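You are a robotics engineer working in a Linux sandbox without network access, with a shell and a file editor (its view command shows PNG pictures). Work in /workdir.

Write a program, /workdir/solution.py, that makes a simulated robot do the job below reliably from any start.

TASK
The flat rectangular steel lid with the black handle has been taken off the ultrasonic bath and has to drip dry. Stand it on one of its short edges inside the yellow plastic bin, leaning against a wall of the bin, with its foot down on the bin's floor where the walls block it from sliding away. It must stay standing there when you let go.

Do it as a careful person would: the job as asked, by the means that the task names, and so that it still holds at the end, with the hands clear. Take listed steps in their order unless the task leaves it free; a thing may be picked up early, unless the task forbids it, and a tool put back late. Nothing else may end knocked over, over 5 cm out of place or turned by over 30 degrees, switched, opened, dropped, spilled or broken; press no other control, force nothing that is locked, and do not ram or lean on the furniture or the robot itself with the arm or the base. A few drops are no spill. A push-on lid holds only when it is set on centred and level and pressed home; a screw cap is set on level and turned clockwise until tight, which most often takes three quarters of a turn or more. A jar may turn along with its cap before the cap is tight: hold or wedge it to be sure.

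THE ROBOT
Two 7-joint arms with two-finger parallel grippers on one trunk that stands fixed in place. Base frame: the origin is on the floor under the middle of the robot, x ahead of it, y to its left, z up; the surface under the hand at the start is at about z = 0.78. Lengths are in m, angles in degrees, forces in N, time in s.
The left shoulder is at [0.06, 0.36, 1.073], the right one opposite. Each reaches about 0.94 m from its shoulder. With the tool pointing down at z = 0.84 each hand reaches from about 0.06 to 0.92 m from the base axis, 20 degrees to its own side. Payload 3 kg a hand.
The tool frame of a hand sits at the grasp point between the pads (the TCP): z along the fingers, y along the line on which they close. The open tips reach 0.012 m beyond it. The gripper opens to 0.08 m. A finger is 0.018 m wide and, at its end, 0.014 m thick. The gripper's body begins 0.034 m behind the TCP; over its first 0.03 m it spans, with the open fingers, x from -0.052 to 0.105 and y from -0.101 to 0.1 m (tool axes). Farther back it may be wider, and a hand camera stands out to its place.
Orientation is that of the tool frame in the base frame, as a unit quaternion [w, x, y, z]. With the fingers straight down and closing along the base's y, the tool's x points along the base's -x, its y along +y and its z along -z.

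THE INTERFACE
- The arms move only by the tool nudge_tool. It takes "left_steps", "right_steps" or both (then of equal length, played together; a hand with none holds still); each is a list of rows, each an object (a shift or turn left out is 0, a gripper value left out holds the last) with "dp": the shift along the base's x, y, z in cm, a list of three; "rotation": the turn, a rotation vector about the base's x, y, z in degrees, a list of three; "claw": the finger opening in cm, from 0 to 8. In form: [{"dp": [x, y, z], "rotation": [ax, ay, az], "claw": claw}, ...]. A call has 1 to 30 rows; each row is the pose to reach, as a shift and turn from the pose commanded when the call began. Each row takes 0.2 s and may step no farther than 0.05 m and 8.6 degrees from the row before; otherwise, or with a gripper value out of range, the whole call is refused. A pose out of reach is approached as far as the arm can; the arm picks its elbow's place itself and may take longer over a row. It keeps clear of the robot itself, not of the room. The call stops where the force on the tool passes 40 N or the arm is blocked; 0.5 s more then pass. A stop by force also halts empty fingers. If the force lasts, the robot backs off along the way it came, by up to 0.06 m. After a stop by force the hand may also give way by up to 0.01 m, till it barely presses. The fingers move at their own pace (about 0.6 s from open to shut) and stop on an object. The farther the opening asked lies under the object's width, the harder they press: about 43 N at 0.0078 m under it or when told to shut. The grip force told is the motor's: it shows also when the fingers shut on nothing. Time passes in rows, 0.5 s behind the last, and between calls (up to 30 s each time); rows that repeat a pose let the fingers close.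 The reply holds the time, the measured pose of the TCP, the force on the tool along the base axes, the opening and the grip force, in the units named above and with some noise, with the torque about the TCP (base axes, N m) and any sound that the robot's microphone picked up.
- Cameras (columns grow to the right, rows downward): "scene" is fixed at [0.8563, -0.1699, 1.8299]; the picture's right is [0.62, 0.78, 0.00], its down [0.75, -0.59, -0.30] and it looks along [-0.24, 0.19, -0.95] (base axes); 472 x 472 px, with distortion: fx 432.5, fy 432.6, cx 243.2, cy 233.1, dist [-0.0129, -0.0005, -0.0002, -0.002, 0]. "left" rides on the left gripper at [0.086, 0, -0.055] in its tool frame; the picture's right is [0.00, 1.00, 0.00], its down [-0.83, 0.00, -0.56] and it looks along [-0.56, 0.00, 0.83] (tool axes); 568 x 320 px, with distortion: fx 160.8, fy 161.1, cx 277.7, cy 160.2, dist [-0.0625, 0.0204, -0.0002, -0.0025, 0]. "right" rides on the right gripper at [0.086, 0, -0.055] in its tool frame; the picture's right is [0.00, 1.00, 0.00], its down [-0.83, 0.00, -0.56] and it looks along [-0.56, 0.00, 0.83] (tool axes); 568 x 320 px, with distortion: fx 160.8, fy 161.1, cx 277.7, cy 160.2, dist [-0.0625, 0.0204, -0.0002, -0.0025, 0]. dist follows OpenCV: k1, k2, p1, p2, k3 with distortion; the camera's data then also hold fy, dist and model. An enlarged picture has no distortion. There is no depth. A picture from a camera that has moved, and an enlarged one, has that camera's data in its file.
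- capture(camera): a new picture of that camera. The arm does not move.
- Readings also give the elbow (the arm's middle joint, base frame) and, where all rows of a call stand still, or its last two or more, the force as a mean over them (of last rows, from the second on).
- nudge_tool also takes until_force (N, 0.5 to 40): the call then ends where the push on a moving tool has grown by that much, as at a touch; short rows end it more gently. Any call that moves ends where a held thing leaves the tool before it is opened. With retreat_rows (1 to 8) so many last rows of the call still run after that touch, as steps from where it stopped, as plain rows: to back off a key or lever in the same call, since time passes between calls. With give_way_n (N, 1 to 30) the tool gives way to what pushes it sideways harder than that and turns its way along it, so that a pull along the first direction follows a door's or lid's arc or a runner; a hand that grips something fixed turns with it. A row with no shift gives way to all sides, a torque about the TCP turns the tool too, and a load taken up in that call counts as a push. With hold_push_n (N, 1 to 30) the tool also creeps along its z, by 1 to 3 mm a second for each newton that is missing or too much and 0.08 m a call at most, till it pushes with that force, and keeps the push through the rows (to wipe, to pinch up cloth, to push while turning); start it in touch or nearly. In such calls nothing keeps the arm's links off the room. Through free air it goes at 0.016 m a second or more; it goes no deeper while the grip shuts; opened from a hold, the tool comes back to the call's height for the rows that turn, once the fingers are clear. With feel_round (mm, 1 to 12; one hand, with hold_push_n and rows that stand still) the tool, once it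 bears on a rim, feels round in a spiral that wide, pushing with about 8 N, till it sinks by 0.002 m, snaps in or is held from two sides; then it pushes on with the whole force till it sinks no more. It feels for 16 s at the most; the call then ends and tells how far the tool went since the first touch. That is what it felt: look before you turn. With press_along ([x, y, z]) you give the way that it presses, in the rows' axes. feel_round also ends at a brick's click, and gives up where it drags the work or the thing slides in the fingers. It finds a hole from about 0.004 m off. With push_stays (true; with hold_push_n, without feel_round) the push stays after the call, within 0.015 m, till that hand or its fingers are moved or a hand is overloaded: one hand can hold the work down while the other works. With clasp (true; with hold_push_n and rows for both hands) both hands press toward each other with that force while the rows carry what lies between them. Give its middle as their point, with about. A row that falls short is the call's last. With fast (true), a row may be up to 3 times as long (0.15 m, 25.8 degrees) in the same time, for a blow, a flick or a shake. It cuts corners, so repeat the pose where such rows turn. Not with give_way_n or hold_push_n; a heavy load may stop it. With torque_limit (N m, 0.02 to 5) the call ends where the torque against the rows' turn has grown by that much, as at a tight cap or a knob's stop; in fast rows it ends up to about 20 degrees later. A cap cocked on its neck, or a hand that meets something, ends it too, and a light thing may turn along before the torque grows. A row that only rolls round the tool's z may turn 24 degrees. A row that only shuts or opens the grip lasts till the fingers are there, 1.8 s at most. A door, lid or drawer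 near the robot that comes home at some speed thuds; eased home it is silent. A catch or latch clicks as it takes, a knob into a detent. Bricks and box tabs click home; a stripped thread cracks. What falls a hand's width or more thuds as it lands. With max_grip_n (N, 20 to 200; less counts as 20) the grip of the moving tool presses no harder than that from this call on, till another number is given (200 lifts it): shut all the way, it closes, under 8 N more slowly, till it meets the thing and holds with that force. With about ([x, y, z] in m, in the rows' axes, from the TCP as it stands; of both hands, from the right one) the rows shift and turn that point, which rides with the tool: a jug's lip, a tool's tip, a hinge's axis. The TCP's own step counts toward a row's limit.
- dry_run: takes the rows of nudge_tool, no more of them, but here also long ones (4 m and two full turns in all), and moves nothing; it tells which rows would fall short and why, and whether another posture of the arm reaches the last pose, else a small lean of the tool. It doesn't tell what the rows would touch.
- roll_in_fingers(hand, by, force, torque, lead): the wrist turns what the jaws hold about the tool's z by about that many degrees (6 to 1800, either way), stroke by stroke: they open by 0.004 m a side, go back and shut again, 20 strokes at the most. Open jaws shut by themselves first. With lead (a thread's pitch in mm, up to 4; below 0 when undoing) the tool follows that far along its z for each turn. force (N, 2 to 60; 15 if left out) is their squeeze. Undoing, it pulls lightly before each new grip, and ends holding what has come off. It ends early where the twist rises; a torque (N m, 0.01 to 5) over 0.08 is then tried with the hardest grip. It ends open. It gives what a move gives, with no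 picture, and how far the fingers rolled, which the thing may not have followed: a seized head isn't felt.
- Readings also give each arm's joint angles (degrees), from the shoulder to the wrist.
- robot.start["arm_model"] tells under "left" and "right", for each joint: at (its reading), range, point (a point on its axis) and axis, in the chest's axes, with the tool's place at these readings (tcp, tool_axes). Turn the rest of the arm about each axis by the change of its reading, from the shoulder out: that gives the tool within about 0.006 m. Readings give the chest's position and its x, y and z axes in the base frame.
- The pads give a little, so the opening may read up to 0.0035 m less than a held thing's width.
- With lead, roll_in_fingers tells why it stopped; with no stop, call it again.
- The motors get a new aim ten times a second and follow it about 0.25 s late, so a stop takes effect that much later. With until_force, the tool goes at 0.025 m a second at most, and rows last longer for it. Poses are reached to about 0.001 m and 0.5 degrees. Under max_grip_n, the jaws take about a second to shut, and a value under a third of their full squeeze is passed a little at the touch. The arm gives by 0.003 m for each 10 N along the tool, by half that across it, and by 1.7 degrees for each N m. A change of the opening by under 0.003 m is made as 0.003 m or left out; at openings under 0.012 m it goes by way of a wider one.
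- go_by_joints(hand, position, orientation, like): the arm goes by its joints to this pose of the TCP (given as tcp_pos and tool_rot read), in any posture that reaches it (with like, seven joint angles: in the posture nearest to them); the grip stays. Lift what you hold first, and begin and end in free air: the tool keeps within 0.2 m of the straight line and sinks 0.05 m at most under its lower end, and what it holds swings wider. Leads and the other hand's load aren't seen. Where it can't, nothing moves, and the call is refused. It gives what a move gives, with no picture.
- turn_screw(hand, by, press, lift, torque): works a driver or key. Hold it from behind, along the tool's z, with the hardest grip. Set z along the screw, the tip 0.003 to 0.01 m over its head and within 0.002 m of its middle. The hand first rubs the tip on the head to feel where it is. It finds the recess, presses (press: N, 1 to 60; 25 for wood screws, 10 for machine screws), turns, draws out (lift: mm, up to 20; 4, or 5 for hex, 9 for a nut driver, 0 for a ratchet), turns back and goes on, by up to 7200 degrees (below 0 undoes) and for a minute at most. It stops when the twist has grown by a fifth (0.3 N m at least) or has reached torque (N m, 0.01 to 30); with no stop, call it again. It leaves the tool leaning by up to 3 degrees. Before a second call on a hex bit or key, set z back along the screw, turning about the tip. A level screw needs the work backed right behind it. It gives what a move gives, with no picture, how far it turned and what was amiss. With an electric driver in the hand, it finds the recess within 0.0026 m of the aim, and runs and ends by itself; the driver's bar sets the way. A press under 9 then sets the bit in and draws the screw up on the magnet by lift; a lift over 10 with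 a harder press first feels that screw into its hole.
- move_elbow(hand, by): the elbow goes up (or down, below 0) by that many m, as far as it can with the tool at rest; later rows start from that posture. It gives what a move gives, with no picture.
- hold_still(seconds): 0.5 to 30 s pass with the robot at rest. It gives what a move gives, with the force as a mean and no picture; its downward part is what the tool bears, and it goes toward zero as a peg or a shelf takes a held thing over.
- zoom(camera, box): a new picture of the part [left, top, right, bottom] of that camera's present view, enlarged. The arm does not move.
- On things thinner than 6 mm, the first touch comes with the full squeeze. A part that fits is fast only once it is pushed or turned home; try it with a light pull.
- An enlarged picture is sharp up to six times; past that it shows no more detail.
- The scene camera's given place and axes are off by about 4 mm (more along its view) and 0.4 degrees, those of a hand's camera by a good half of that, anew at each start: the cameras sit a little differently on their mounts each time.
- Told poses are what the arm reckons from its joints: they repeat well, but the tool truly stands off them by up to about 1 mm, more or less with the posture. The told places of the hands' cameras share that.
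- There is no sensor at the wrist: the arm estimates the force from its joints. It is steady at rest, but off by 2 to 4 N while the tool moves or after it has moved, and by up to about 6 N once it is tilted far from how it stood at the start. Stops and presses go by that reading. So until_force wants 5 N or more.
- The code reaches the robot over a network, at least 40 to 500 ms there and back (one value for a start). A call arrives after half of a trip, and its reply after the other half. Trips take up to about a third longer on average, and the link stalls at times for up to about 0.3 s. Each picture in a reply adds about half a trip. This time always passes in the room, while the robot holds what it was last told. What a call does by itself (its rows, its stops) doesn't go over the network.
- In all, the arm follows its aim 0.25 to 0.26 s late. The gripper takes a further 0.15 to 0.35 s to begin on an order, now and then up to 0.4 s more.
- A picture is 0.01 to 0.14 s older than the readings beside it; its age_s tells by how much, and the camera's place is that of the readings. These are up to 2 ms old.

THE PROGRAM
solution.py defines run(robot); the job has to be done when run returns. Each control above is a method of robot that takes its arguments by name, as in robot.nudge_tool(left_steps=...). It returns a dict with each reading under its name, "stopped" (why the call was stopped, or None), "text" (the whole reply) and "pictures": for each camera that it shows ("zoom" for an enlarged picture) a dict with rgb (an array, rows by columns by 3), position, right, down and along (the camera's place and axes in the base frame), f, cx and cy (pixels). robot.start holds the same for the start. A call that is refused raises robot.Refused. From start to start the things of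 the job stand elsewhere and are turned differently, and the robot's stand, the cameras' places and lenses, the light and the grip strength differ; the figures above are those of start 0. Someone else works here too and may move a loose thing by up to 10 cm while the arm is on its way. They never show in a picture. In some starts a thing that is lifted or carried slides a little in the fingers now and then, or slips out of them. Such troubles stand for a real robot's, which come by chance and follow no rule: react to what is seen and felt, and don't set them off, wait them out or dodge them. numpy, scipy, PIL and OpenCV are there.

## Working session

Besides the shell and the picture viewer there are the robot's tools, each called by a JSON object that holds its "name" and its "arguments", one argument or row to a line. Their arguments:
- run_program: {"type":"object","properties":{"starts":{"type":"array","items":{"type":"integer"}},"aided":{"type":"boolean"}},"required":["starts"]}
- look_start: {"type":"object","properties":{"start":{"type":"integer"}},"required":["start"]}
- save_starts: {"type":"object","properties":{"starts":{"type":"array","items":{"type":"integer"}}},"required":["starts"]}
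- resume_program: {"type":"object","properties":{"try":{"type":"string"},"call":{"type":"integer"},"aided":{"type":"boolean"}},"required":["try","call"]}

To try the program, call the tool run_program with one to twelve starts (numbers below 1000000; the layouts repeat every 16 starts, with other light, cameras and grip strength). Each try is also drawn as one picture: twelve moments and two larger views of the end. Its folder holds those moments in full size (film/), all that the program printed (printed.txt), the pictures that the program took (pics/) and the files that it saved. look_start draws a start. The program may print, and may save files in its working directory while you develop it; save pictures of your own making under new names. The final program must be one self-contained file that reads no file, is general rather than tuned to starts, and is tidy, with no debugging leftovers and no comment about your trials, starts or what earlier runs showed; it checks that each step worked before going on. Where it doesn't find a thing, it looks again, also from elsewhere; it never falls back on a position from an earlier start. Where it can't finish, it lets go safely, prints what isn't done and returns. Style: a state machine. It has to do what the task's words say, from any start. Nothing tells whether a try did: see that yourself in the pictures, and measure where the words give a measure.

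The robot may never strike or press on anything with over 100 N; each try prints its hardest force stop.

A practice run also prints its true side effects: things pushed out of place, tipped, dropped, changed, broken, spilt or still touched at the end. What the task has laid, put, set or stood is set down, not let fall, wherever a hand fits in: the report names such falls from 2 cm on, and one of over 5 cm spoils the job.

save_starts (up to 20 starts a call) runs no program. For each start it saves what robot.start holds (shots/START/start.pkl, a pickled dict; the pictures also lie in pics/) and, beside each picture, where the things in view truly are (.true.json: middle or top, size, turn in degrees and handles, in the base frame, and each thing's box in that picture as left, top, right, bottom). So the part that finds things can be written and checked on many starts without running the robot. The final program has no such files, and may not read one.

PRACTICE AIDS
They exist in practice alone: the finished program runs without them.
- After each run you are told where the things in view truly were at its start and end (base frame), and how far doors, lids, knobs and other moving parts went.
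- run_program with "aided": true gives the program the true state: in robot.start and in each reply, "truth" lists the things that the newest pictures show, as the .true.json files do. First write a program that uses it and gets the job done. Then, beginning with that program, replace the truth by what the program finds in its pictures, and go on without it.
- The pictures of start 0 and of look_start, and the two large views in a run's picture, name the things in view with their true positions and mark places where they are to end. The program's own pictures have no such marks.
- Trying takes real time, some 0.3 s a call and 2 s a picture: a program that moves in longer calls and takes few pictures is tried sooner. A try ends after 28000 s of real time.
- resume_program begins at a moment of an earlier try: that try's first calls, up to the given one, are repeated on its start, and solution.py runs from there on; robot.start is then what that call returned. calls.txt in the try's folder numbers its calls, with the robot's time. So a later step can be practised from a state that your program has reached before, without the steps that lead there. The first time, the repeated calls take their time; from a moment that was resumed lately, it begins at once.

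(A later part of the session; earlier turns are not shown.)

{"name": "run_program", "arguments": {
  "starts": [2148,2149,2150,2151,2152,2153,2154,2155,2156,2157,2158,2159]
}}

```text
start 2148: the program ran to its end; ended at 107 s after 78 calls; force stops 0; side effects: none; picture: runs/061_start2148/film.png
truly, at the start (base frame, m): bath lid middle [0.742, 0.259, 0.796], turned -96.0 degrees; parts bin middle [0.808, -0.105, 0.842], turned -111.0 degrees; valve spring middle [0.722, -0.282, 0.805], turned -90.0 degrees; valve spring middle [0.722, -0.324, 0.805], turned -50.0 degrees; engine valve middle [0.78, -0.282, 0.835], turned -90.0 degrees
truly, at the end (base frame, m): bath lid middle [0.855, -0.122, 0.916], turned -159.0 degrees; parts bin middle [0.816, -0.104, 0.842], turned -113.0 degrees; valve spring middle [0.722, -0.282, 0.805], turned -90.0 degrees; valve spring middle [0.722, -0.324, 0.805], turned -50.0 degrees; valve spring middle [0.722, -0.366, 0.805], turned -10.0 degrees; valve spring middle [0.722, -0.408, 0.805], turned 30.0 degrees
truly, parts that move: measure button slides from 0 (shut) to 4 (open) mm: -0 at the start, -0 to -0 on the way, -0 at the end; tester probe slides from 0 (shut) to 110 (open) mm: 0 at the start, 0 to 0 on the way, 0 at the end; air valve lever turns from 0 (shut) to 90 (open) degrees: 0 at the start, 0 to 0 on the way, 0 at the end; blow-off hood turns from 0 (shut) to 105 (open) degrees: -0 at the start, -0 to -0 on the way, -0 at the end; air pressure selector turns from -45 (shut) to 45 (open) degrees: 45 at the start, 45 to 45 on the way, 45 at the end; blow-off stop button slides from 0 (shut) to 4 (open) mm: -0 at the start, -0 to -0 on the way, -0 at the end; blow-off start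 button slides from 0 (shut) to 4 (open) mm: -0 at the start, -0 to -0 on the way, -0 at the end
Done: the lid leans in the bin, 11 degrees from upright.

start 2149: the program ran to its end; ended at 91 s after 78 calls; force stops 0; side effects: none; picture: runs/061_start2149/film.png
truly, at the start (base frame, m): bath lid middle [0.766, 0.263, 0.796], turned -26.0 degrees; parts bin middle [0.865, -0.022, 0.842], turned 106.0 degrees; valve spring middle [0.722, -0.279, 0.805], turned -90.0 degrees; valve spring middle [0.722, -0.321, 0.805], turned -50.0 degrees
truly, at the end (base frame, m): bath lid middle [0.915, -0.01, 0.916], turned -121.0 degrees; parts bin middle [0.875, -0.019, 0.842], turned 105.0 degrees; valve spring middle [0.722, -0.279, 0.805], turned -90.0 degrees; valve spring middle [0.722, -0.321, 0.805], turned -50.0 degrees; valve spring middle [0.722, -0.363, 0.805], turned -10.0 degrees; valve spring middle [0.722, -0.405, 0.805], turned 30.0 degrees
truly, parts that move: measure button slides from 0 (shut) to 4 (open) mm: -0 at the start, -0 to -0 on the way, -0 at the end; tester probe slides from 0 (shut) to 110 (open) mm: 0 at the start, 0 to 0 on the way, 0 at the end; air valve lever turns from 0 (shut) to 90 (open) degrees: 0 at the start, 0 to 0 on the way, 0 at the end; rinse water lever turns from 0 (shut) to 80 (open) degrees: 0 at the start, 0 to 0 on the way, 0 at the end; blow-off hood turns from 0 (shut) to 105 (open) degrees: -0 at the start, -0 to -0 on the way, -0 at the end; air pressure selector turns from -45 (shut) to 45 (open) degrees: 45 at the start, 45 to 45 on the way, 45 at the end
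Done: the lid leans in the bin, 11 degrees from upright.

start 2150: the program ran to its end; ended at 90 s after 78 calls; force stops 0; side effects: none; picture: runs/061_start2150/film.png
truly, at the start (base frame, m): bath lid middle [0.707, 0.297, 0.796], turned -3.0 degrees; parts bin middle [0.732, 0.05, 0.842], turned 107.0 degrees; valve spring middle [0.672, -0.227, 0.805], turned -90.0 degrees; engine valve middle [0.73, -0.227, 0.835], turned -90.0 degrees; valve spring middle [0.672, -0.269, 0.805], turned -50.0 degrees; engine valve middle [0.73, -0.269, 0.835], turned -90.0 degrees; valve spring middle [0.672, -0.311, 0.805], turned -10.0 degrees; engine valve middle [0.73, -0.311, 0.835], turned -90.0 degrees; valve spring middle [0.672, -0.353, 0.805], turned 30.0 degrees; lab beaker middle [0.73, 0.52, 0.827], turned -90.0 degrees; engine valve middle [0.73, -0.353, 0.835], turned -90.0 degrees; long steel tray middle [0.7, -0.327, 0.791], turned -90.0 degrees
truly, at the end (base frame, m): bath lid middle [0.781, 0.064, 0.916], turned 59.0 degrees; parts bin middle [0.74, 0.055, 0.842], turned 104.0 degrees; valve spring middle [0.672, -0.269, 0.805], turned -50.0 degrees; valve spring middle [0.672, -0.311, 0.805], turned -10.0 degrees; valve spring middle [0.672, -0.227, 0.805], turned -90.0 degrees; valve spring middle [0.672, -0.353, 0.805], turned 30.0 degrees; engine valve middle [0.73, -0.269, 0.835], turned -90.0 degrees; engine valve middle [0.73, -0.311, 0.835], turned -90.0 degrees; engine valve middle [0.73, -0.227, 0.835], turned -90.0 degrees; engine valve middle [0.73, -0.353, 0.835], turned -90.0 degrees; long steel tray middle [0.7, -0.327, 0.791], turned -90.0 degrees
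truly, parts that move: measure button slides from 0 (shut) to 4 (open) mm: -0 at the start, -0 to -0 on the way, -0 at the end; tester probe slides from 0 (shut) to 110 (open) mm: 0 at the start, 0 to 0 on the way, 0 at the end; air valve lever turns from 0 (shut) to 90 (open) degrees: 0 at the start, 0 to 0 on the way, 0 at the end; rinse water lever turns from 0 (shut) to 80 (open) degrees: 0 at the start, 0 to 0 on the way, 0 at the end; air pressure selector turns from -45 (shut) to 45 (open) degrees: 45 at the start, 45 to 45 on the way, 45 at the end; blow-off hood turns from 0 (shut) to 105 (open) degrees: -0 at the start, -0 to -0 on the way, -0 at the end
Done: the lid leans in the bin, 11 degrees from upright.

start 2151: the program ran to its end; ended at 124 s after 93 calls; force stops 0; side effects: none; picture: runs/061_start2151/film.png
truly, at the start (base frame, m): bath lid middle [0.874, 0.094, 0.796], turned 10.0 degrees; parts bin middle [0.802, -0.139, 0.842], turned 92.0 degrees; valve spring middle [0.684, -0.38, 0.805], turned -90.0 degrees; engine valve middle [0.742, -0.38, 0.835], turned -90.0 degrees; valve spring middle [0.684, -0.422, 0.805], turned -50.0 degrees; engine valve middle [0.742, -0.422, 0.835], turned -90.0 degrees; valve spring middle [0.684, -0.464, 0.805], turned -10.0 degrees; engine valve middle [0.742, -0.464, 0.835], turned -90.0 degrees; valve spring middle [0.684, -0.506, 0.805], turned 30.0 degrees
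truly, at the end (base frame, m): bath lid middle [0.853, -0.135, 0.916], turned 45.0 degrees; parts bin middle [0.809, -0.134, 0.842], turned 92.0 degrees; valve spring middle [0.684, -0.38, 0.805], turned -90.0 degrees; valve spring middle [0.684, -0.422, 0.805], turned -50.0 degrees; engine valve middle [0.742, -0.38, 0.835], turned -90.0 degrees; valve spring middle [0.684, -0.464, 0.805], turned -10.0 degrees
truly, parts that move: air valve lever turns from 0 (shut) to 90 (open) degrees: 0 at the start, 0 to 0 on the way, 0 at the end; air pressure selector turns from -45 (shut) to 45 (open) degrees: 45 at the start, 45 to 45 on the way, 45 at the end; tester probe slides from 0 (shut) to 110 (open) mm: 0 at the start, 0 to 0 on the way, 0 at the end; measure button slides from 0 (shut) to 4 (open) mm: -0 at the start, -0 to -0 on the way, -0 at the end; blow-off hood turns from 0 (shut) to 105 (open) degrees: -0 at the start, -0 to -0 on the way, -0 at the end; blow-off stop button slides from 0 (shut) to 4 (open) mm: -0 at the start, -0 to -0 on the way, -0 at the end; blow-off start button slides from 0 (shut) to 4 (open) mm: -0 at the start, -0 to -0 on the way, -0 at the end
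Setback in grasp: the lid is no longer where it lay
Done: the lid leans in the bin, 10 degrees from upright.

start 2152: the program ran to its end; ended at 98 s after 78 calls; force stops 0; side effects: none; picture: runs/061_start2152/film.png
truly, at the start (base frame, m): bath lid middle [0.723, 0.248, 0.796], turned -68.0 degrees; parts bin middle [0.825, -0.113, 0.842], turned -10.0 degrees; valve spring middle [0.722, -0.286, 0.805], turned -90.0 degrees; valve spring middle [0.722, -0.328, 0.805], turned -50.0 degrees; engine valve middle [0.78, -0.286, 0.835], turned -90.0 degrees; valve spring middle [0.722, -0.37, 0.805], turned -10.0 degrees; engine valve middle [0.78, -0.328, 0.835], turned -90.0 degrees; valve spring middle [0.722, -0.412, 0.805], turned 30.0 degrees; engine valve middle [0.78, -0.37, 0.835], turned -90.0 degrees
truly, at the end (base frame, m): bath lid middle [0.817, -0.166, 0.916], turned 122.0 degrees; parts bin middle [0.827, -0.124, 0.842], turned -12.0 degrees; valve spring middle [0.722, -0.286, 0.805], turned -90.0 degrees; valve spring middle [0.722, -0.328, 0.805], turned -50.0 degrees; valve spring middle [0.722, -0.37, 0.805], turned -10.0 degrees; valve spring middle [0.722, -0.412, 0.805], turned 30.0 degrees
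truly, parts that move: measure button slides from 0 (shut) to 4 (open) mm: -0 at the start, -0 to -0 on the way, -0 at the end; tester probe slides from 0 (shut) to 110 (open) mm: 0 at the start, 0 to 0 on the way, 0 at the end; air valve lever turns from 0 (shut) to 90 (open) degrees: 0 at the start, 0 to 0 on the way, 0 at the end; rinse water lever turns from 0 (shut) to 80 (open) degrees: 0 at the start, 0 to 0 on the way, 0 at the end; blow-off hood turns from 0 (shut) to 105 (open) degrees: -0 at the start, -0 to -0 on the way, -0 at the end; air pressure selector turns from -45 (shut) to 45 (open) degrees: 45 at the start, 45 to 45 on the way, 45 at the end; blow-off stop button slides from 0 (shut) to 4 (open) mm: -0 at the start, -0 to -0 on the way, -0 at the end
Done: the lid leans in the bin, 10 degrees from upright.

start 2153: the program ran to its end; ended at 134 s after 77 calls; force stops 0; side effects: none; picture: runs/061_start2153/film.png
truly, at the start (base frame, m): bath lid middle [0.677, 0.088, 0.796], turned -4.0 degrees; parts bin middle [0.755, -0.162, 0.842], turned 170.0 degrees; tester probe middle [0.977, 0.33, 1.089], slid to 0.0 (shut 0.0, open 0.11); valve spring middle [0.672, -0.349, 0.805], turned -90.0 degrees; valve spring middle [0.672, -0.391, 0.805], turned -50.0 degrees; valve spring middle [0.672, -0.433, 0.805], turned -10.0 degrees; engine valve middle [0.73, -0.349, 0.835], turned -90.0 degrees
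truly, at the end (base frame, m): bath lid middle [0.763, -0.109, 0.916], turned -141.0 degrees; parts bin middle [0.758, -0.154, 0.842], turned 172.0 degrees; valve spring middle [0.672, -0.349, 0.805], turned -90.0 degrees; valve spring middle [0.672, -0.391, 0.805], turned -50.0 degrees; valve spring middle [0.672, -0.433, 0.805], turned -10.0 degrees; engine valve middle [0.73, -0.349, 0.835], turned -90.0 degrees; engine valve middle [0.73, -0.391, 0.835], turned -90.0 degrees; valve spring middle [0.672, -0.475, 0.805], turned 30.0 degrees; engine valve middle [0.73, -0.433, 0.835], turned -90.0 degrees
truly, parts that move: tester probe slides from 0 (shut) to 110 (open) mm: 0 at the start, 0 to 0 on the way, 0 at the end; measure button slides from 0 (shut) to 4 (open) mm: -0 at the start, -0 to -0 on the way, -0 at the end; air pressure selector turns from -45 (shut) to 45 (open) degrees: 45 at the start, 45 to 45 on the way, 45 at the end; air valve lever turns from 0 (shut) to 90 (open) degrees: 0 at the start, 0 to 0 on the way, 0 at the end; blow-off hood turns from 0 (shut) to 105 (open) degrees: -0 at the start, -0 to -0 on the way, -0 at the end; blow-off start button slides from 0 (shut) to 4 (open) mm: -0 at the start, -0 to -0 on the way, -0 at the end
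Done: the lid leans in the bin, 10 degrees from upright.

start 2154: the program ran to its end; ended at 109 s after 77 calls; force stops 0; side effects: none; picture: runs/061_start2154/film.png
truly, at the start (base frame, m): bath lid middle [0.881, 0.151, 0.796], turned -53.0 degrees; parts bin middle [0.775, -0.167, 0.842], turned 175.0 degrees; valve spring middle [0.772, -0.391, 0.805], turned -90.0 degrees; valve spring middle [0.772, -0.433, 0.805], turned -50.0 degrees
truly, at the end (base frame, m): bath lid middle [0.779, -0.116, 0.916], turned -139.0 degrees; parts bin middle [0.777, -0.158, 0.842], turned 175.0 degrees
truly, parts that move: air valve lever turns from 0 (shut) to 90 (open) degrees: 0 at the start, 0 to 0 on the way, 0 at the end; tester probe slides from 0 (shut) to 110 (open) mm: 0 at the start, 0 to 0 on the way, 0 at the end; air pressure selector turns from -45 (shut) to 45 (open) degrees: 45 at the start, 45 to 45 on the way, 45 at the end; measure button slides from 0 (shut) to 4 (open) mm: -0 at the start, -0 to -0 on the way, -0 at the end; blow-off hood turns from 0 (shut) to 105 (open) degrees: -0 at the start, -0 to -0 on the way, -0 at the end; blow-off stop button slides from 0 (shut) to 4 (open) mm: -0 at the start, -0 to -0 on the way, -0 at the end
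Done: the lid leans in the bin, 11 degrees from upright.

start 2155: the program ran to its end; ended at 197 s after 185 calls; force stops 0; side effects: none; picture: runs/061_start2155/film.png
truly, at the start (base frame, m): bath lid middle [0.803, 0.274, 0.796], turned -60.0 degrees; parts bin middle [0.924, -0.033, 0.842], turned -132.0 degrees; valve spring middle [0.772, -0.279, 0.805], turned -90.0 degrees
truly, at the end (base frame, m): bath lid middle [0.886, -0.001, 0.916], turned -85.0 degrees; parts bin middle [0.919, -0.027, 0.842], turned -131.0 degrees
truly, parts that move: measure button slides from 0 (shut) to 4 (open) mm: -0 at the start, -0 to -0 on the way, -0 at the end; tester probe slides from 0 (shut) to 110 (open) mm: 0 at the start, 0 to 0 on the way, 0 at the end; air valve lever turns from 0 (shut) to 90 (open) degrees: 0 at the start, 0 to 0 on the way, 0 at the end; rinse water lever turns from 0 (shut) to 80 (open) degrees: 0 at the start, 0 to 0 on the way, 0 at the end; air pressure selector turns from -45 (shut) to 45 (open) degrees: 45 at the start, 45 to 45 on the way, 45 at the end; blow-off hood turns from 0 (shut) to 105 (open) degrees: -0 at the start, -0 to -0 on the way, -0 at the end
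Setback in grasp: the lid is no longer where it lay
Setback in lift: the left hand did not arrive: stopped in row 10 (left hand): the held thing left the tool; the commanded pose is now the measured one
Setback in lift: the left hand did not arrive: stopped in row 8 (left hand): the held thing left the tool; the commanded pose is now the measured one
Setback in lift: the left hand did not arrive: stopped in row 6 (left hand): the held thing left the tool; the commanded pose is now the measured one
Setback in lift: the left hand did not arrive: stopped in row 9 (left hand): the held thing left the tool; the commanded pose is now the measured one
Done: the lid leans in the bin, 12 degrees from upright.

start 2156: the program ran to its end; ended at 111 s after 78 calls; force stops 0; side effects: none; picture: runs/061_start2156/film.png
truly, at the start (base frame, m): bath lid middle [0.739, 0.288, 0.796], turned 3.0 degrees; parts bin middle [0.759, 0.036, 0.842], turned 128.0 degrees
truly, at the end (base frame, m): bath lid middle [0.8, 0.067, 0.916], turned 81.0 degrees; parts bin middle [0.765, 0.044, 0.842], turned 127.0 degrees; valve spring middle [0.722, -0.306, 0.805], turned -90.0 degrees; valve spring middle [0.722, -0.348, 0.805], turned -50.0 degrees; valve spring middle [0.722, -0.39, 0.805], turned -10.0 degrees; valve spring middle [0.722, -0.432, 0.805], turned 30.0 degrees
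truly, parts that move: tester probe slides from 0 (shut) to 110 (open) mm: 0 at the start, 0 to 0 on the way, 0 at the end; rinse water lever turns from 0 (shut) to 80 (open) degrees: 0 at the start, 0 to 0 on the way, 0 at the end; air valve lever turns from 0 (shut) to 90 (open) degrees: 0 at the start, 0 to 0 on the way, 0 at the end; measure button slides from 0 (shut) to 4 (open) mm: -0 at the start, -0 to -0 on the way, -0 at the end; air pressure selector turns from -45 (shut) to 45 (open) degrees: 45 at the start, 45 to 45 on the way, 45 at the end
Done: the lid leans in the bin, 11 degrees from upright.

start 2157: the program ran to its end; ended at 152 s after 123 calls; force stops 0; side effects: none; picture: runs/061_start2157/film.png
truly, at the start (base frame, m): bath lid middle [0.791, 0.061, 0.796], turned -4.0 degrees; parts bin middle [0.833, -0.168, 0.842], turned 76.0 degrees; valve spring middle [0.744, -0.38, 0.805], turned -90.0 degrees; valve spring middle [0.744, -0.422, 0.805], turned -50.0 degrees
truly, at the end (base frame, m): bath lid middle [0.882, -0.181, 0.915], turned 29.0 degrees; parts bin middle [0.843, -0.167, 0.842], turned 75.0 degrees; valve spring middle [0.744, -0.38, 0.805], turned -90.0 degrees
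truly, parts that move: air pressure selector turns from -45 (shut) to 45 (open) degrees: 45 at the start, 45 to 45 on the way, 45 at the end; air valve lever turns from 0 (shut) to 90 (open) degrees: 0 at the start, 0 to 0 on the way, 0 at the end; tester probe slides from 0 (shut) to 110 (open) mm: 0 at the start, 0 to 0 on the way, 0 at the end; measure button slides from 0 (shut) to 4 (open) mm: -0 at the start, -0 to -0 on the way, -0 at the end; blow-off hood turns from 0 (shut) to 105 (open) degrees: -0 at the start, -0 to -0 on the way, -0 at the end; blow-off stop button slides from 0 (shut) to 4 (open) mm: -0 at the start, -0 to -0 on the way, -0 at the end; blow-off start button slides from 0 (shut) to 4 (open) mm: -0 at the start, -0 to -0 on the way, -0 at the end
Setback in lift: the left hand did not arrive: stopped in row 5 (left hand): the held thing left the tool; the commanded pose is now the measured one
Setback in lift: the left hand did not arrive: stopped in row 10 (left hand): the held thing left the tool; the commanded pose is now the measured one
Done: the lid leans in the bin, 12 degrees from upright.

start 2158: the program ran to its end; ended at 88 s after 78 calls; force stops 0; side effects: none; picture: runs/061_start2158/film.png
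truly, at the start (base frame, m): bath lid middle [0.724, 0.26, 0.796], turned -125.0 degrees; parts bin middle [0.812, -0.071, 0.842], turned 143.0 degrees
truly, at the end (base frame, m): bath lid middle [0.841, -0.032, 0.915], turned -169.0 degrees; parts bin middle [0.82, -0.066, 0.842], turned 146.0 degrees; valve spring middle [0.722, -0.309, 0.805], turned -90.0 degrees; valve spring middle [0.722, -0.351, 0.805], turned -50.0 degrees; valve spring middle [0.722, -0.393, 0.805], turned -10.0 degrees; valve spring middle [0.722, -0.435, 0.805], turned 30.0 degrees
truly, parts that move: tester probe slides from 0 (shut) to 110 (open) mm: 0 at the start, 0 to 0 on the way, 0 at the end; air valve lever turns from 0 (shut) to 90 (open) degrees: 0 at the start, 0 to 0 on the way, 0 at the end; measure button slides from 0 (shut) to 4 (open) mm: -0 at the start, -0 to -0 on the way, -0 at the end; blow-off hood turns from 0 (shut) to 105 (open) degrees: -0 at the start, -0 to -0 on the way, -0 at the end; air pressure selector turns from -45 (shut) to 45 (open) degrees: 45 at the start, 45 to 45 on the way, 45 at the end
Done: the lid leans in the bin, 12 degrees from upright.

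start 2159: the program ran to its end; ended at 124 s after 101 calls; force stops 0; side effects: none; picture: runs/061_start2159/film.png
truly, at the start (base frame, m): bath lid middle [0.801, 0.275, 0.796], turned 31.0 degrees; parts bin middle [0.881, -0.017, 0.842], turned -81.0 degrees; valve spring middle [0.772, -0.229, 0.805], turned -90.0 degrees; valve spring middle [0.772, -0.271, 0.805], turned -50.0 degrees; engine valve middle [0.83, -0.229, 0.835], turned -90.0 degrees; valve spring middle [0.772, -0.313, 0.805], turned -10.0 degrees; engine valve middle [0.83, -0.271, 0.835], turned -90.0 degrees; valve spring middle [0.772, -0.355, 0.805], turned 30.0 degrees; engine valve middle [0.83, -0.313, 0.835], turned -90.0 degrees; long steel tray middle [0.8, -0.329, 0.791], turned -90.0 degrees; engine valve middle [0.83, -0.355, 0.835], turned -90.0 degrees
truly, at the end (base frame, m): bath lid middle [0.932, -0.011, 0.915], turned -34.0 degrees; parts bin middle [0.892, -0.021, 0.842], turned -79.0 degrees
truly, parts that move: measure button slides from 0 (shut) to 4 (open) mm: -0 at the start, -0 to -0 on the way, -0 at the end; tester probe slides from 0 (shut) to 110 (open) mm: 0 at the start, 0 to 0 on the way, 0 at the end; air valve lever turns from 0 (shut) to 90 (open) degrees: 0 at the start, 0 to 0 on the way, 0 at the end; rinse water lever turns from 0 (shut) to 80 (open) degrees: 0 at the start, 0 to 0 on the way, 0 at the end; blow-off hood turns from 0 (shut) to 105 (open) degrees: -0 at the start, -0 to -0 on the way, -0 at the end; air pressure selector turns from -45 (shut) to 45 (open) degrees: 45 at the start, 45 to 45 on the way, 45 at the end
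Setback in lift: the left hand did not arrive: stopped in row 7 (left hand): the held thing left the tool; the commanded pose is now the measured one
Done: the lid leans in the bin, 11 degrees from upright.
```

```bash
cd /workdir && cmp solution.py dev/solution_v9.py && echo same && wc -l solution.py && ls runs | tail -14 && grep -n "open(\|truth\|pickle\|imwrite\|\.save(" solution.py
```

```text
same
1597 solution.py
060_start2146
060_start2147
061_start2148
061_start2149
061_start2150
061_start2151
061_start2152
061_start2153
061_start2154
061_start2155
061_start2156
061_start2157
061_start2158
061_start2159
```

View /workdir/runs/061_start2155/film.png

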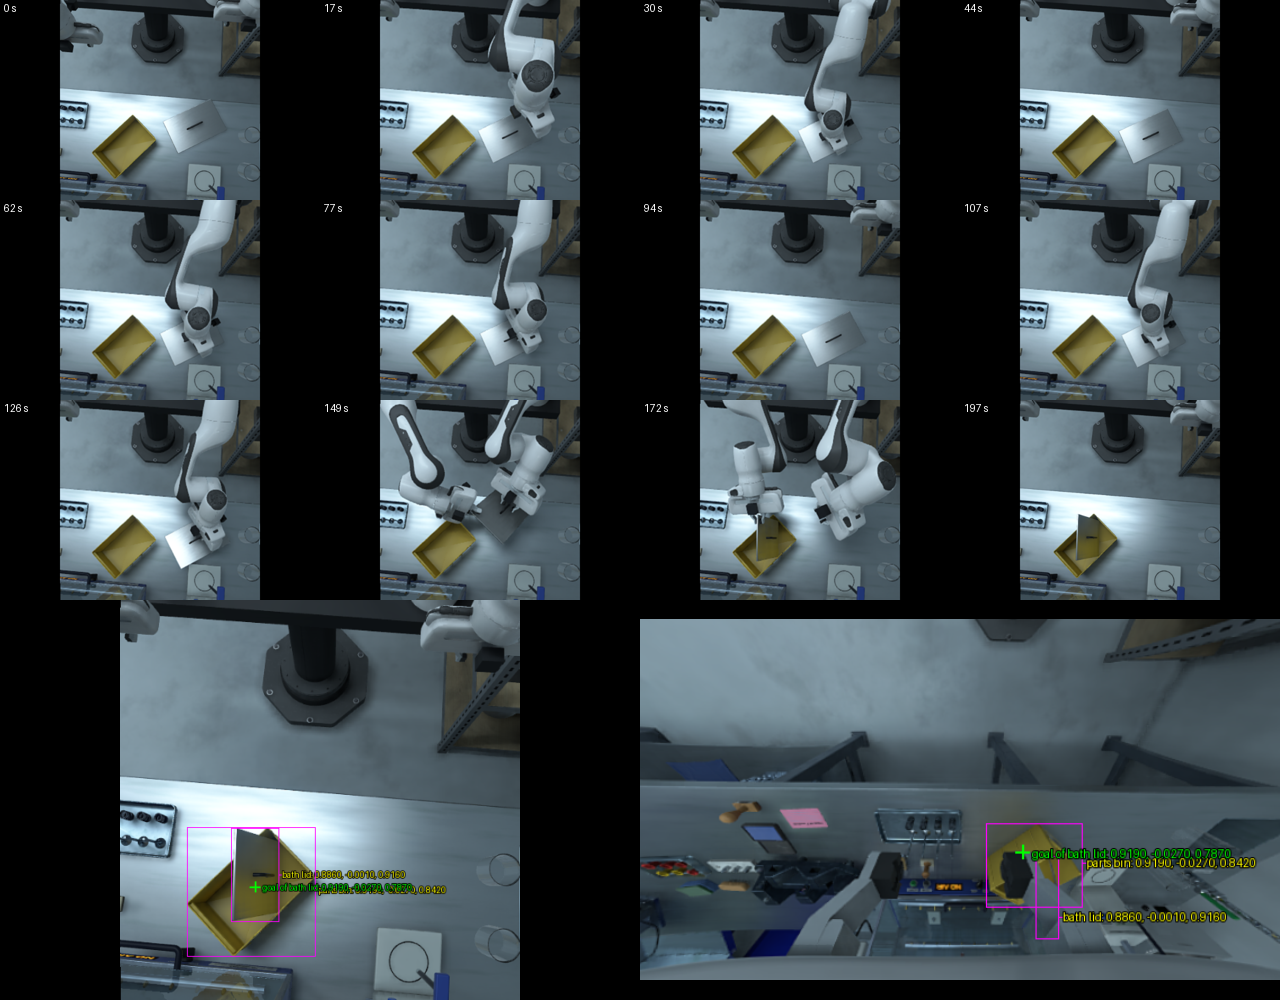

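{"name": "run_program", "arguments": {
  "starts": [2160,2161,2162,2163,2164,2165,2166,2167,2168,2169,2170,2171]
}}

```text
start 2160: the program ran to its end; ended at 101 s after 78 calls; force stops 0; side effects: none; picture: runs/062_start2160/film.png
truly, at the start (base frame, m): bath lid middle [0.763, 0.251, 0.796], turned -154.0 degrees; parts bin middle [0.744, -0.153, 0.842], turned 51.0 degrees
truly, at the end (base frame, m): bath lid middle [0.703, -0.121, 0.916], turned -81.0 degrees; parts bin middle [0.738, -0.144, 0.842], turned 53.0 degrees; valve spring middle [0.722, -0.35, 0.805], turned -90.0 degrees; valve spring middle [0.722, -0.392, 0.805], turned -50.0 degrees; valve spring middle [0.722, -0.434, 0.805], turned -10.0 degrees
truly, parts that move: measure button slides from 0 (shut) to 4 (open) mm: -0 at the start, -0 to -0 on the way, -0 at the end; tester probe slides from 0 (shut) to 110 (open) mm: 0 at the start, 0 to 0 on the way, 0 at the end; air valve lever turns from 0 (shut) to 90 (open) degrees: 0 at the start, 0 to 0 on the way, 0 at the end; rinse water lever turns from 0 (shut) to 80 (open) degrees: 0 at the start, 0 to 0 on the way, 0 at the end; blow-off hood turns from 0 (shut) to 105 (open) degrees: -0 at the start, -0 to -0 on the way, -0 at the end; air pressure selector turns from -45 (shut) to 45 (open) degrees: 45 at the start, 45 to 45 on the way, 45 at the end
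Done: the lid leans in the bin, 12 degrees from upright.

start 2161: the program ran to its end; ended at 127 s after 93 calls; force stops 0; side effects: none; picture: runs/062_start2161/film.png
truly, at the start (base frame, m): bath lid middle [0.829, 0.206, 0.796], turned 113.0 degrees; parts bin middle [0.854, -0.134, 0.842], turned 45.0 degrees; tester probe middle [1.027, 0.33, 1.089], slid to 0.0 (shut 0.0, open 0.11); valve spring middle [0.722, -0.416, 0.805], turned -90.0 degrees
truly, at the end (base frame, m): bath lid middle [0.818, -0.099, 0.915], turned 91.0 degrees; parts bin middle [0.849, -0.127, 0.842], turned 45.0 degrees; valve spring middle [0.722, -0.416, 0.805], turned -90.0 degrees
truly, parts that move: tester probe slides from 0 (shut) to 110 (open) mm: 0 at the start, 0 to 0 on the way, 0 at the end; measure button slides from 0 (shut) to 4 (open) mm: -0 at the start, -0 to -0 on the way, -0 at the end; air valve lever turns from 0 (shut) to 90 (open) degrees: 0 at the start, 0 to 0 on the way, 0 at the end; air pressure selector turns from -45 (shut) to 45 (open) degrees: 45 at the start, 45 to 45 on the way, 45 at the end; blow-off hood turns from 0 (shut) to 105 (open) degrees: -0 at the start, -0 to -0 on the way, -0 at the end; blow-off stop button slides from 0 (shut) to 4 (open) mm: -0 at the start, -0 to -0 on the way, -0 at the end; blow-off start button slides from 0 (shut) to 4 (open) mm: -0 at the start, -0 to -0 on the way, -0 at the end
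Setback in grasp: the lid is no longer where it lay
Done: the lid leans in the bin, 11 degrees from upright.

start 2162: the program ran to its end; ended at 107 s after 78 calls; force stops 0; side effects: none; picture: runs/062_start2162/film.png
truly, at the start (base frame, m): bath lid middle [0.895, 0.192, 0.796], turned -6.0 degrees; parts bin middle [0.854, -0.095, 0.842], turned 76.0 degrees; valve spring middle [0.67, -0.33, 0.805], turned -90.0 degrees; engine valve middle [0.728, -0.33, 0.835], turned -90.0 degrees; valve spring middle [0.67, -0.372, 0.805], turned -50.0 degrees; engine valve middle [0.728, -0.372, 0.835], turned -90.0 degrees; valve spring middle [0.67, -0.414, 0.805], turned -10.0 degrees
truly, at the end (base frame, m): bath lid middle [0.902, -0.107, 0.915], turned -57.0 degrees; parts bin middle [0.862, -0.101, 0.842], turned 77.0 degrees; valve spring middle [0.67, -0.33, 0.805], turned -90.0 degrees; valve spring middle [0.67, -0.372, 0.805], turned -50.0 degrees; valve spring middle [0.67, -0.414, 0.805], turned -10.0 degrees; engine valve middle [0.728, -0.33, 0.835], turned -90.0 degrees; engine valve middle [0.728, -0.372, 0.835], turned -90.0 degrees; valve spring middle [0.67, -0.456, 0.805], turned 30.0 degrees; engine valve middle [0.728, -0.414, 0.835], turned -90.0 degrees
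truly, parts that move: measure button slides from 0 (shut) to 4 (open) mm: -0 at the start, -0 to -0 on the way, -0 at the end; air valve lever turns from 0 (shut) to 90 (open) degrees: 0 at the start, 0 to 0 on the way, 0 at the end; tester probe slides from 0 (shut) to 110 (open) mm: 0 at the start, 0 to 0 on the way, 0 at the end; air pressure selector turns from -45 (shut) to 45 (open) degrees: 45 at the start, 45 to 45 on the way, 45 at the end; blow-off hood turns from 0 (shut) to 105 (open) degrees: -0 at the start, -0 to -0 on the way, -0 at the end; blow-off stop button slides from 0 (shut) to 4 (open) mm: -0 at the start, -0 to -0 on the way, -0 at the end; blow-off start button slides from 0 (shut) to 4 (open) mm: -0 at the start, -0 to -0 on the way, -0 at the end
Done: the lid leans in the bin, 11 degrees from upright.

start 2163: the program ran to its end; ended at 126 s after 78 calls; force stops 0; side effects: none; picture: runs/062_start2163/film.png
truly, at the start (base frame, m): bath lid middle [0.741, 0.333, 0.796], turned -6.0 degrees; parts bin middle [0.82, -0.016, 0.842], turned 140.0 degrees; valve spring middle [0.722, -0.22, 0.805], turned -90.0 degrees; engine valve middle [0.78, -0.22, 0.835], turned -90.0 degrees; valve spring middle [0.722, -0.262, 0.805], turned -50.0 degrees; engine valve middle [0.78, -0.262, 0.835], turned -90.0 degrees; valve spring middle [0.722, -0.304, 0.805], turned -10.0 degrees; engine valve middle [0.78, -0.304, 0.835], turned -90.0 degrees; valve spring middle [0.722, -0.346, 0.805], turned 30.0 degrees; long steel tray middle [0.75, -0.32, 0.791], turned -90.0 degrees; engine valve middle [0.78, -0.346, 0.835], turned -90.0 degrees
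truly, at the end (base frame, m): bath lid middle [0.851, 0.023, 0.915], turned -87.0 degrees; parts bin middle [0.822, -0.005, 0.842], turned 138.0 degrees; valve spring middle [0.722, -0.262, 0.805], turned -50.0 degrees; valve spring middle [0.722, -0.304, 0.805], turned -10.0 degrees; valve spring middle [0.722, -0.22, 0.805], turned -90.0 degrees; valve spring middle [0.722, -0.346, 0.805], turned 30.0 degrees
truly, parts that move: tester probe slides from 0 (shut) to 110 (open) mm: 0 at the start, 0 to 0 on the way, 0 at the end; air valve lever turns from 0 (shut) to 90 (open) degrees: 0 at the start, 0 to 0 on the way, 0 at the end; measure button slides from 0 (shut) to 4 (open) mm: -0 at the start, -0 to -0 on the way, -0 at the end; air pressure selector turns from -45 (shut) to 45 (open) degrees: 45 at the start, 45 to 45 on the way, 45 at the end; blow-off hood turns from 0 (shut) to 105 (open) degrees: -0 at the start, -0 to -0 on the way, -0 at the end; blow-off stop button slides from 0 (shut) to 4 (open) mm: -0 at the start, -0 to -0 on the way, -0 at the end
Done: the lid leans in the bin, 12 degrees from upright.

start 2164: the program ran to its end; ended at 198 s after 116 calls; force stops 0; side effects: none; picture: runs/062_start2164/film.png
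truly, at the start (base frame, m): bath lid middle [0.742, 0.259, 0.796], turned -96.0 degrees; parts bin middle [0.808, -0.105, 0.842], turned -111.0 degrees; valve spring middle [0.722, -0.282, 0.805], turned -90.0 degrees; valve spring middle [0.722, -0.324, 0.805], turned -50.0 degrees; engine valve middle [0.78, -0.282, 0.835], turned -90.0 degrees; valve spring middle [0.722, -0.366, 0.805], turned -10.0 degrees; engine valve middle [0.78, -0.324, 0.835], turned -90.0 degrees; engine valve middle [0.78, -0.366, 0.835], turned -90.0 degrees; valve spring middle [0.722, -0.408, 0.805], turned 30.0 degrees; long steel tray middle [0.75, -0.382, 0.791], turned -90.0 degrees; engine valve middle [0.78, -0.408, 0.835], turned -90.0 degrees
truly, at the end (base frame, m): bath lid middle [0.853, -0.123, 0.915], turned -158.0 degrees; parts bin middle [0.817, -0.104, 0.842], turned -113.0 degrees; valve spring middle [0.722, -0.282, 0.805], turned -90.0 degrees; valve spring middle [0.722, -0.324, 0.805], turned -50.0 degrees; valve spring middle [0.722, -0.366, 0.805], turned -10.0 degrees; valve spring middle [0.722, -0.408, 0.805], turned 30.0 degrees
truly, parts that move: tester probe slides from 0 (shut) to 110 (open) mm: 0 at the start, 0 to 0 on the way, 0 at the end; air valve lever turns from 0 (shut) to 90 (open) degrees: 0 at the start, 0 to 0 on the way, 0 at the end; air pressure selector turns from -45 (shut) to 45 (open) degrees: 45 at the start, 45 to 45 on the way, 45 at the end; measure button slides from 0 (shut) to 4 (open) mm: -0 at the start, -0 to -0 on the way, -0 at the end; blow-off hood turns from 0 (shut) to 105 (open) degrees: -0 at the start, -0 to -0 on the way, -0 at the end; blow-off stop button slides from 0 (shut) to 4 (open) mm: -0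 at the start, -0 to -0 on the way, -0 at the end; blow-off start button slides from 0 (shut) to 4 (open) mm: -0 at the start, -0 to -0 on the way, -0 at the end
Setback in lift: the left hand did not arrive: stopped in row 10 (left hand): the held thing left the tool; the commanded pose is now the measured one
Setback in grasp: the lid is no longer where it lay
Done: the lid leans in the bin, 12 degrees from upright.

start 2165: the program ran to its end; ended at 124 s after 101 calls; force stops 0; side effects: none; picture: runs/062_start2165/film.png
truly, at the start (base frame, m): bath lid middle [0.766, 0.263, 0.796], turned -26.0 degrees; parts bin middle [0.865, -0.022, 0.842], turned 106.0 degrees; valve spring middle [0.722, -0.279, 0.805], turned -90.0 degrees; engine valve middle [0.78, -0.279, 0.835], turned -90.0 degrees; valve spring middle [0.722, -0.321, 0.805], turned -50.0 degrees; engine valve middle [0.78, -0.321, 0.835], turned -90.0 degrees; valve spring middle [0.722, -0.363, 0.805], turned -10.0 degrees; engine valve middle [0.78, -0.363, 0.835], turned -90.0 degrees; valve spring middle [0.722, -0.405, 0.805], turned 30.0 degrees; engine valve middle [0.78, -0.405, 0.835], turned -90.0 degrees; long steel tray middle [0.75, -0.379, 0.791], turned -90.0 degrees
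truly, at the end (base frame, m): bath lid middle [0.916, -0.007, 0.916], turned -121.0 degrees; parts bin middle [0.875, -0.015, 0.842], turned 104.0 degrees; valve spring middle [0.722, -0.279, 0.805], turned -90.0 degrees; valve spring middle [0.722, -0.321, 0.805], turned -50.0 degrees; valve spring middle [0.722, -0.363, 0.805], turned -10.0 degrees; valve spring middle [0.722, -0.405, 0.805], turned 30.0 degrees
truly, parts that move: measure button slides from 0 (shut) to 4 (open) mm: -0 at the start, -0 to -0 on the way, -0 at the end; tester probe slides from 0 (shut) to 110 (open) mm: 0 at the start, 0 to 0 on the way, 0 at the end; rinse water lever turns from 0 (shut) to 80 (open) degrees: 0 at the start, 0 to 0 on the way, 0 at the end; air valve lever turns from 0 (shut) to 90 (open) degrees: 0 at the start, 0 to 0 on the way, 0 at the end; blow-off hood turns from 0 (shut) to 105 (open) degrees: -0 at the start, -0 to -0 on the way, -0 at the end; air pressure selector turns from -45 (shut) to 45 (open) degrees: 45 at the start, 45 to 45 on the way, 45 at the end
Setback in lift: the left hand did not arrive: stopped in row 5 (left hand): the held thing left the tool; the commanded pose is now the measured one
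Done: the lid leans in the bin, 11 degrees from upright.

start 2166: the program ran to its end; ended at 141 s after 98 calls; force stops 0; side effects: none; picture: runs/062_start2166/film.png
truly, at the start (base frame, m): bath lid middle [0.707, 0.297, 0.796], turned -3.0 degrees; parts bin middle [0.732, 0.05, 0.842], turned 107.0 degrees; lab beaker middle [0.73, 0.52, 0.827], turned -90.0 degrees; valve spring middle [0.672, -0.227, 0.805], turned -90.0 degrees
truly, at the end (base frame, m): bath lid middle [0.778, 0.067, 0.916], turned -119.0 degrees; parts bin middle [0.737, 0.055, 0.842], turned 108.0 degrees; valve spring middle [0.672, -0.269, 0.805], turned -50.0 degrees; valve spring middle [0.672, -0.311, 0.805], turned -10.0 degrees; valve spring middle [0.672, -0.227, 0.805], turned -90.0 degrees; valve spring middle [0.672, -0.353, 0.805], turned 30.0 degrees; engine valve middle [0.73, -0.269, 0.835], turned -90.0 degrees; engine valve middle [0.73, -0.311, 0.835], turned -90.0 degrees; engine valve middle [0.73, -0.227, 0.835], turned -90.0 degrees; engine valve middle [0.73, -0.353, 0.835], turned -90.0 degrees; long steel tray middle [0.7, -0.327, 0.791], turned -90.0 degrees
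truly, parts that move: tester probe slides from 0 (shut) to 110 (open) mm: 0 at the start, 0 to 0 on the way, 0 at the end; air valve lever turns from 0 (shut) to 90 (open) degrees: 0 at the start, 0 to 0 on the way, 0 at the end; rinse water lever turns from 0 (shut) to 80 (open) degrees: 0 at the start, 0 to 0 on the way, 0 at the end; measure button slides from 0 (shut) to 4 (open) mm: -0 at the start, -0 to -0 on the way, -0 at the end; air pressure selector turns from -45 (shut) to 45 (open) degrees: 45 at the start, 45 to 45 on the way, 45 at the end; blow-off hood turns from 0 (shut) to 105 (open) degrees: -0 at the start, -0 to -0 on the way, -0 at the end
Setback in grasp: the lid is no longer where it lay
Done: the lid leans in the bin, 11 degrees from upright.

start 2167: the program ran to its end; ended at 193 s after 148 calls; force stops 0; side effects: none; picture: runs/062_start2167/film.png
truly, at the start (base frame, m): bath lid middle [0.874, 0.094, 0.796], turned 10.0 degrees; parts bin middle [0.802, -0.139, 0.842], turned 92.0 degrees; tester probe middle [1.027, 0.33, 1.089], slid to 0.0 (shut 0.0, open 0.11); valve spring middle [0.684, -0.38, 0.805], turned -90.0 degrees; valve spring middle [0.684, -0.422, 0.805], turned -50.0 degrees; engine valve middle [0.742, -0.38, 0.835], turned -90.0 degrees; engine valve middle [0.742, -0.422, 0.835], turned -90.0 degrees; valve spring middle [0.684, -0.464, 0.805], turned -10.0 degrees
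truly, at the end (base frame, m): bath lid middle [0.852, -0.14, 0.916], turned 45.0 degrees; parts bin middle [0.809, -0.139, 0.842], turned 91.0 degrees; valve spring middle [0.684, -0.38, 0.805], turned -90.0 degrees; valve spring middle [0.684, -0.422, 0.805], turned -50.0 degrees; engine valve middle [0.742, -0.38, 0.835], turned -90.0 degrees; valve spring middle [0.684, -0.464, 0.805], turned -10.0 degrees
truly, parts that move: tester probe slides from 0 (shut) to 110 (open) mm: 0 at the start, 0 to 0 on the way, 0 at the end; air valve lever turns from 0 (shut) to 90 (open) degrees: 0 at the start, 0 to 0 on the way, 0 at the end; air pressure selector turns from -45 (shut) to 45 (open) degrees: 45 at the start, 45 to 45 on the way, 45 at the end; blow-off hood turns from 0 (shut) to 105 (open) degrees: -0 at the start, -0 to -0 on the way, -0 at the end; measure button slides from 0 (shut) to 4 (open) mm: -0 at the start, -0 to -0 on the way, -0 at the end; blow-off stop button slides from 0 (shut) to 4 (open) mm: -0 at the start, -0 to -0 on the way, -0 at the end; blow-off start button slides from 0 (shut) to 4 (open) mm: -0 at the start, -0 to -0 on the way, -0 at the end
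Setback in lift: the left hand did not arrive: stopped in row 5 (left hand): the held thing left the tool; the commanded pose is now the measured one
Setback in lift: the left hand did not arrive: stopped in row 6 (left hand): the held thing left the tool; the commanded pose is now the measured one
Setback in lift: the left hand did not arrive: stopped in row 11 (left hand): the held thing left the tool; the commanded pose is now the measured one
Done: the lid leans in the bin, 11 degrees from upright.

start 2168: the program ran to its end; ended at 104 s after 78 calls; force stops 0; side effects: none; picture: runs/062_start2168/film.png
truly, at the start (base frame, m): bath lid middle [0.723, 0.248, 0.796], turned -68.0 degrees; parts bin middle [0.825, -0.113, 0.842], turned -10.0 degrees; lab beaker middle [0.78, 0.47, 0.827], turned -90.0 degrees; valve spring middle [0.722, -0.286, 0.805], turned -90.0 degrees
truly, at the end (base frame, m): bath lid middle [0.816, -0.162, 0.915], turned 124.0 degrees; parts bin middle [0.826, -0.123, 0.842], turned -11.0 degrees; valve spring middle [0.722, -0.286, 0.805], turned -90.0 degrees; valve spring middle [0.722, -0.328, 0.805], turned -50.0 degrees; valve spring middle [0.722, -0.37, 0.805], turned -10.0 degrees; valve spring middle [0.722, -0.412, 0.805], turned 30.0 degrees
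truly, parts that move: measure button slides from 0 (shut) to 4 (open) mm: -0 at the start, -0 to -0 on the way, -0 at the end; tester probe slides from 0 (shut) to 110 (open) mm: 0 at the start, 0 to 0 on the way, 0 at the end; air valve lever turns from 0 (shut) to 90 (open) degrees: 0 at the start, 0 to 0 on the way, 0 at the end; rinse water lever turns from 0 (shut) to 80 (open) degrees: 0 at the start, 0 to 0 on the way, 0 at the end; blow-off hood turns from 0 (shut) to 105 (open) degrees: -0 at the start, -0 to -0 on the way, -0 at the end; air pressure selector turns from -45 (shut) to 45 (open) degrees: 45 at the start, 45 to 45 on the way, 45 at the end; blow-off stop button slides from 0 (shut) to 4 (open) mm: -0 at the start, -0 to -0 on the way, -0 at the end
Done: the lid leans in the bin, 12 degrees from upright.

start 2169: the program ran to its end; ended at 101 s after 77 calls; force stops 0; side effects: none; picture: runs/062_start2169/film.png
truly, at the start (base frame, m): bath lid middle [0.677, 0.088, 0.796], turned -4.0 degrees; parts bin middle [0.755, -0.162, 0.842], turned 170.0 degrees; tester probe middle [0.977, 0.33, 1.089], slid to 0.0 (shut 0.0, open 0.11); valve spring middle [0.672, -0.349, 0.805], turned -90.0 degrees; valve spring middle [0.672, -0.391, 0.805], turned -50.0 degrees; engine valve middle [0.73, -0.349, 0.835], turned -90.0 degrees; valve spring middle [0.672, -0.433, 0.805], turned -10.0 degrees; engine valve middle [0.73, -0.391, 0.835], turned -90.0 degrees
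truly, at the end (base frame, m): bath lid middle [0.762, -0.11, 0.916], turned -142.0 degrees; parts bin middle [0.758, -0.152, 0.842], turned 172.0 degrees; valve spring middle [0.672, -0.349, 0.805], turned -90.0 degrees; valve spring middle [0.672, -0.391, 0.805], turned -50.0 degrees; valve spring middle [0.672, -0.433, 0.805], turned -10.0 degrees; engine valve middle [0.73, -0.349, 0.835], turned -90.0 degrees; engine valve middle [0.73, -0.391, 0.835], turned -90.0 degrees; valve spring middle [0.672, -0.475, 0.805], turned 30.0 degrees; engine valve middle [0.73, -0.433, 0.835], turned -90.0 degrees
truly, parts that move: tester probe slides from 0 (shut) to 110 (open) mm: 0 at the start, 0 to 0 on the way, 0 at the end; air pressure selector turns from -45 (shut) to 45 (open) degrees: 45 at the start, 45 to 45 on the way, 45 at the end; air valve lever turns from 0 (shut) to 90 (open) degrees: 0 at the start, 0 to 0 on the way, 0 at the end; measure button slides from 0 (shut) to 4 (open) mm: -0 at the start, -0 to -0 on the way, -0 at the end; blow-off hood turns from 0 (shut) to 105 (open) degrees: -0 at the start, -0 to -0 on the way, -0 at the end; blow-off start button slides from 0 (shut) to 4 (open) mm: -0 at the start, -0 to -0 on the way, -0 at the end
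Done: the lid leans in the bin, 11 degrees from upright.

start 2170: the program ran to its end; ended at 117 s after 78 calls; force stops 0; side effects: none; picture: runs/062_start2170/film.png
truly, at the start (base frame, m): bath lid middle [0.881, 0.151, 0.796], turned -53.0 degrees; parts bin middle [0.775, -0.167, 0.842], turned 175.0 degrees; valve spring middle [0.772, -0.391, 0.805], turned -90.0 degrees; valve spring middle [0.772, -0.433, 0.805], turned -50.0 degrees; engine valve middle [0.83, -0.391, 0.835], turned -90.0 degrees
truly, at the end (base frame, m): bath lid middle [0.776, -0.117, 0.916], turned -137.0 degrees; parts bin middle [0.775, -0.159, 0.842], turned 177.0 degrees
truly, parts that move: air valve lever turns from 0 (shut) to 90 (open) degrees: 0 at the start, 0 to 0 on the way, 0 at the end; tester probe slides from 0 (shut) to 110 (open) mm: 0 at the start, 0 to 0 on the way, 0 at the end; air pressure selector turns from -45 (shut) to 45 (open) degrees: 45 at the start, 45 to 45 on the way, 45 at the end; measure button slides from 0 (shut) to 4 (open) mm: -0 at the start, -0 to -0 on the way, -0 at the end; blow-off hood turns from 0 (shut) to 105 (open) degrees: -0 at the start, -0 to -0 on the way, -0 at the end; blow-off stop button slides from 0 (shut) to 4 (open) mm: -0 at the start, -0 to -0 on the way, -0 at the end
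Done: the lid leans in the bin, 11 degrees from upright.

start 2171: the program ran to its end; ended at 107 s after 78 calls; force stops 0; side effects: none; picture: runs/062_start2171/film.png
truly, at the start (base frame, m): bath lid middle [0.803, 0.274, 0.796], turned -60.0 degrees; parts bin middle [0.924, -0.033, 0.842], turned -131.0 degrees
truly, at the end (base frame, m): bath lid middle [0.883, 0.002, 0.916], turned -83.0 degrees; parts bin middle [0.917, -0.024, 0.842], turned -130.0 degrees
truly, parts that move: measure button slides from 0 (shut) to 4 (open) mm: -0 at the start, -0 to -0 on the way, -0 at the end; tester probe slides from 0 (shut) to 110 (open) mm: 0 at the start, 0 to 0 on the way, 0 at the end; air valve lever turns from 0 (shut) to 90 (open) degrees: 0 at the start, 0 to 0 on the way, 0 at the end; blow-off hood turns from 0 (shut) to 105 (open) degrees: -0 at the start, -0 to -0 on the way, -0 at the end; air pressure selector turns from -45 (shut) to 45 (open) degrees: 45 at the start, 45 to 45 on the way, 45 at the end
Done: the lid leans in the bin, 11 degrees from upright.
```

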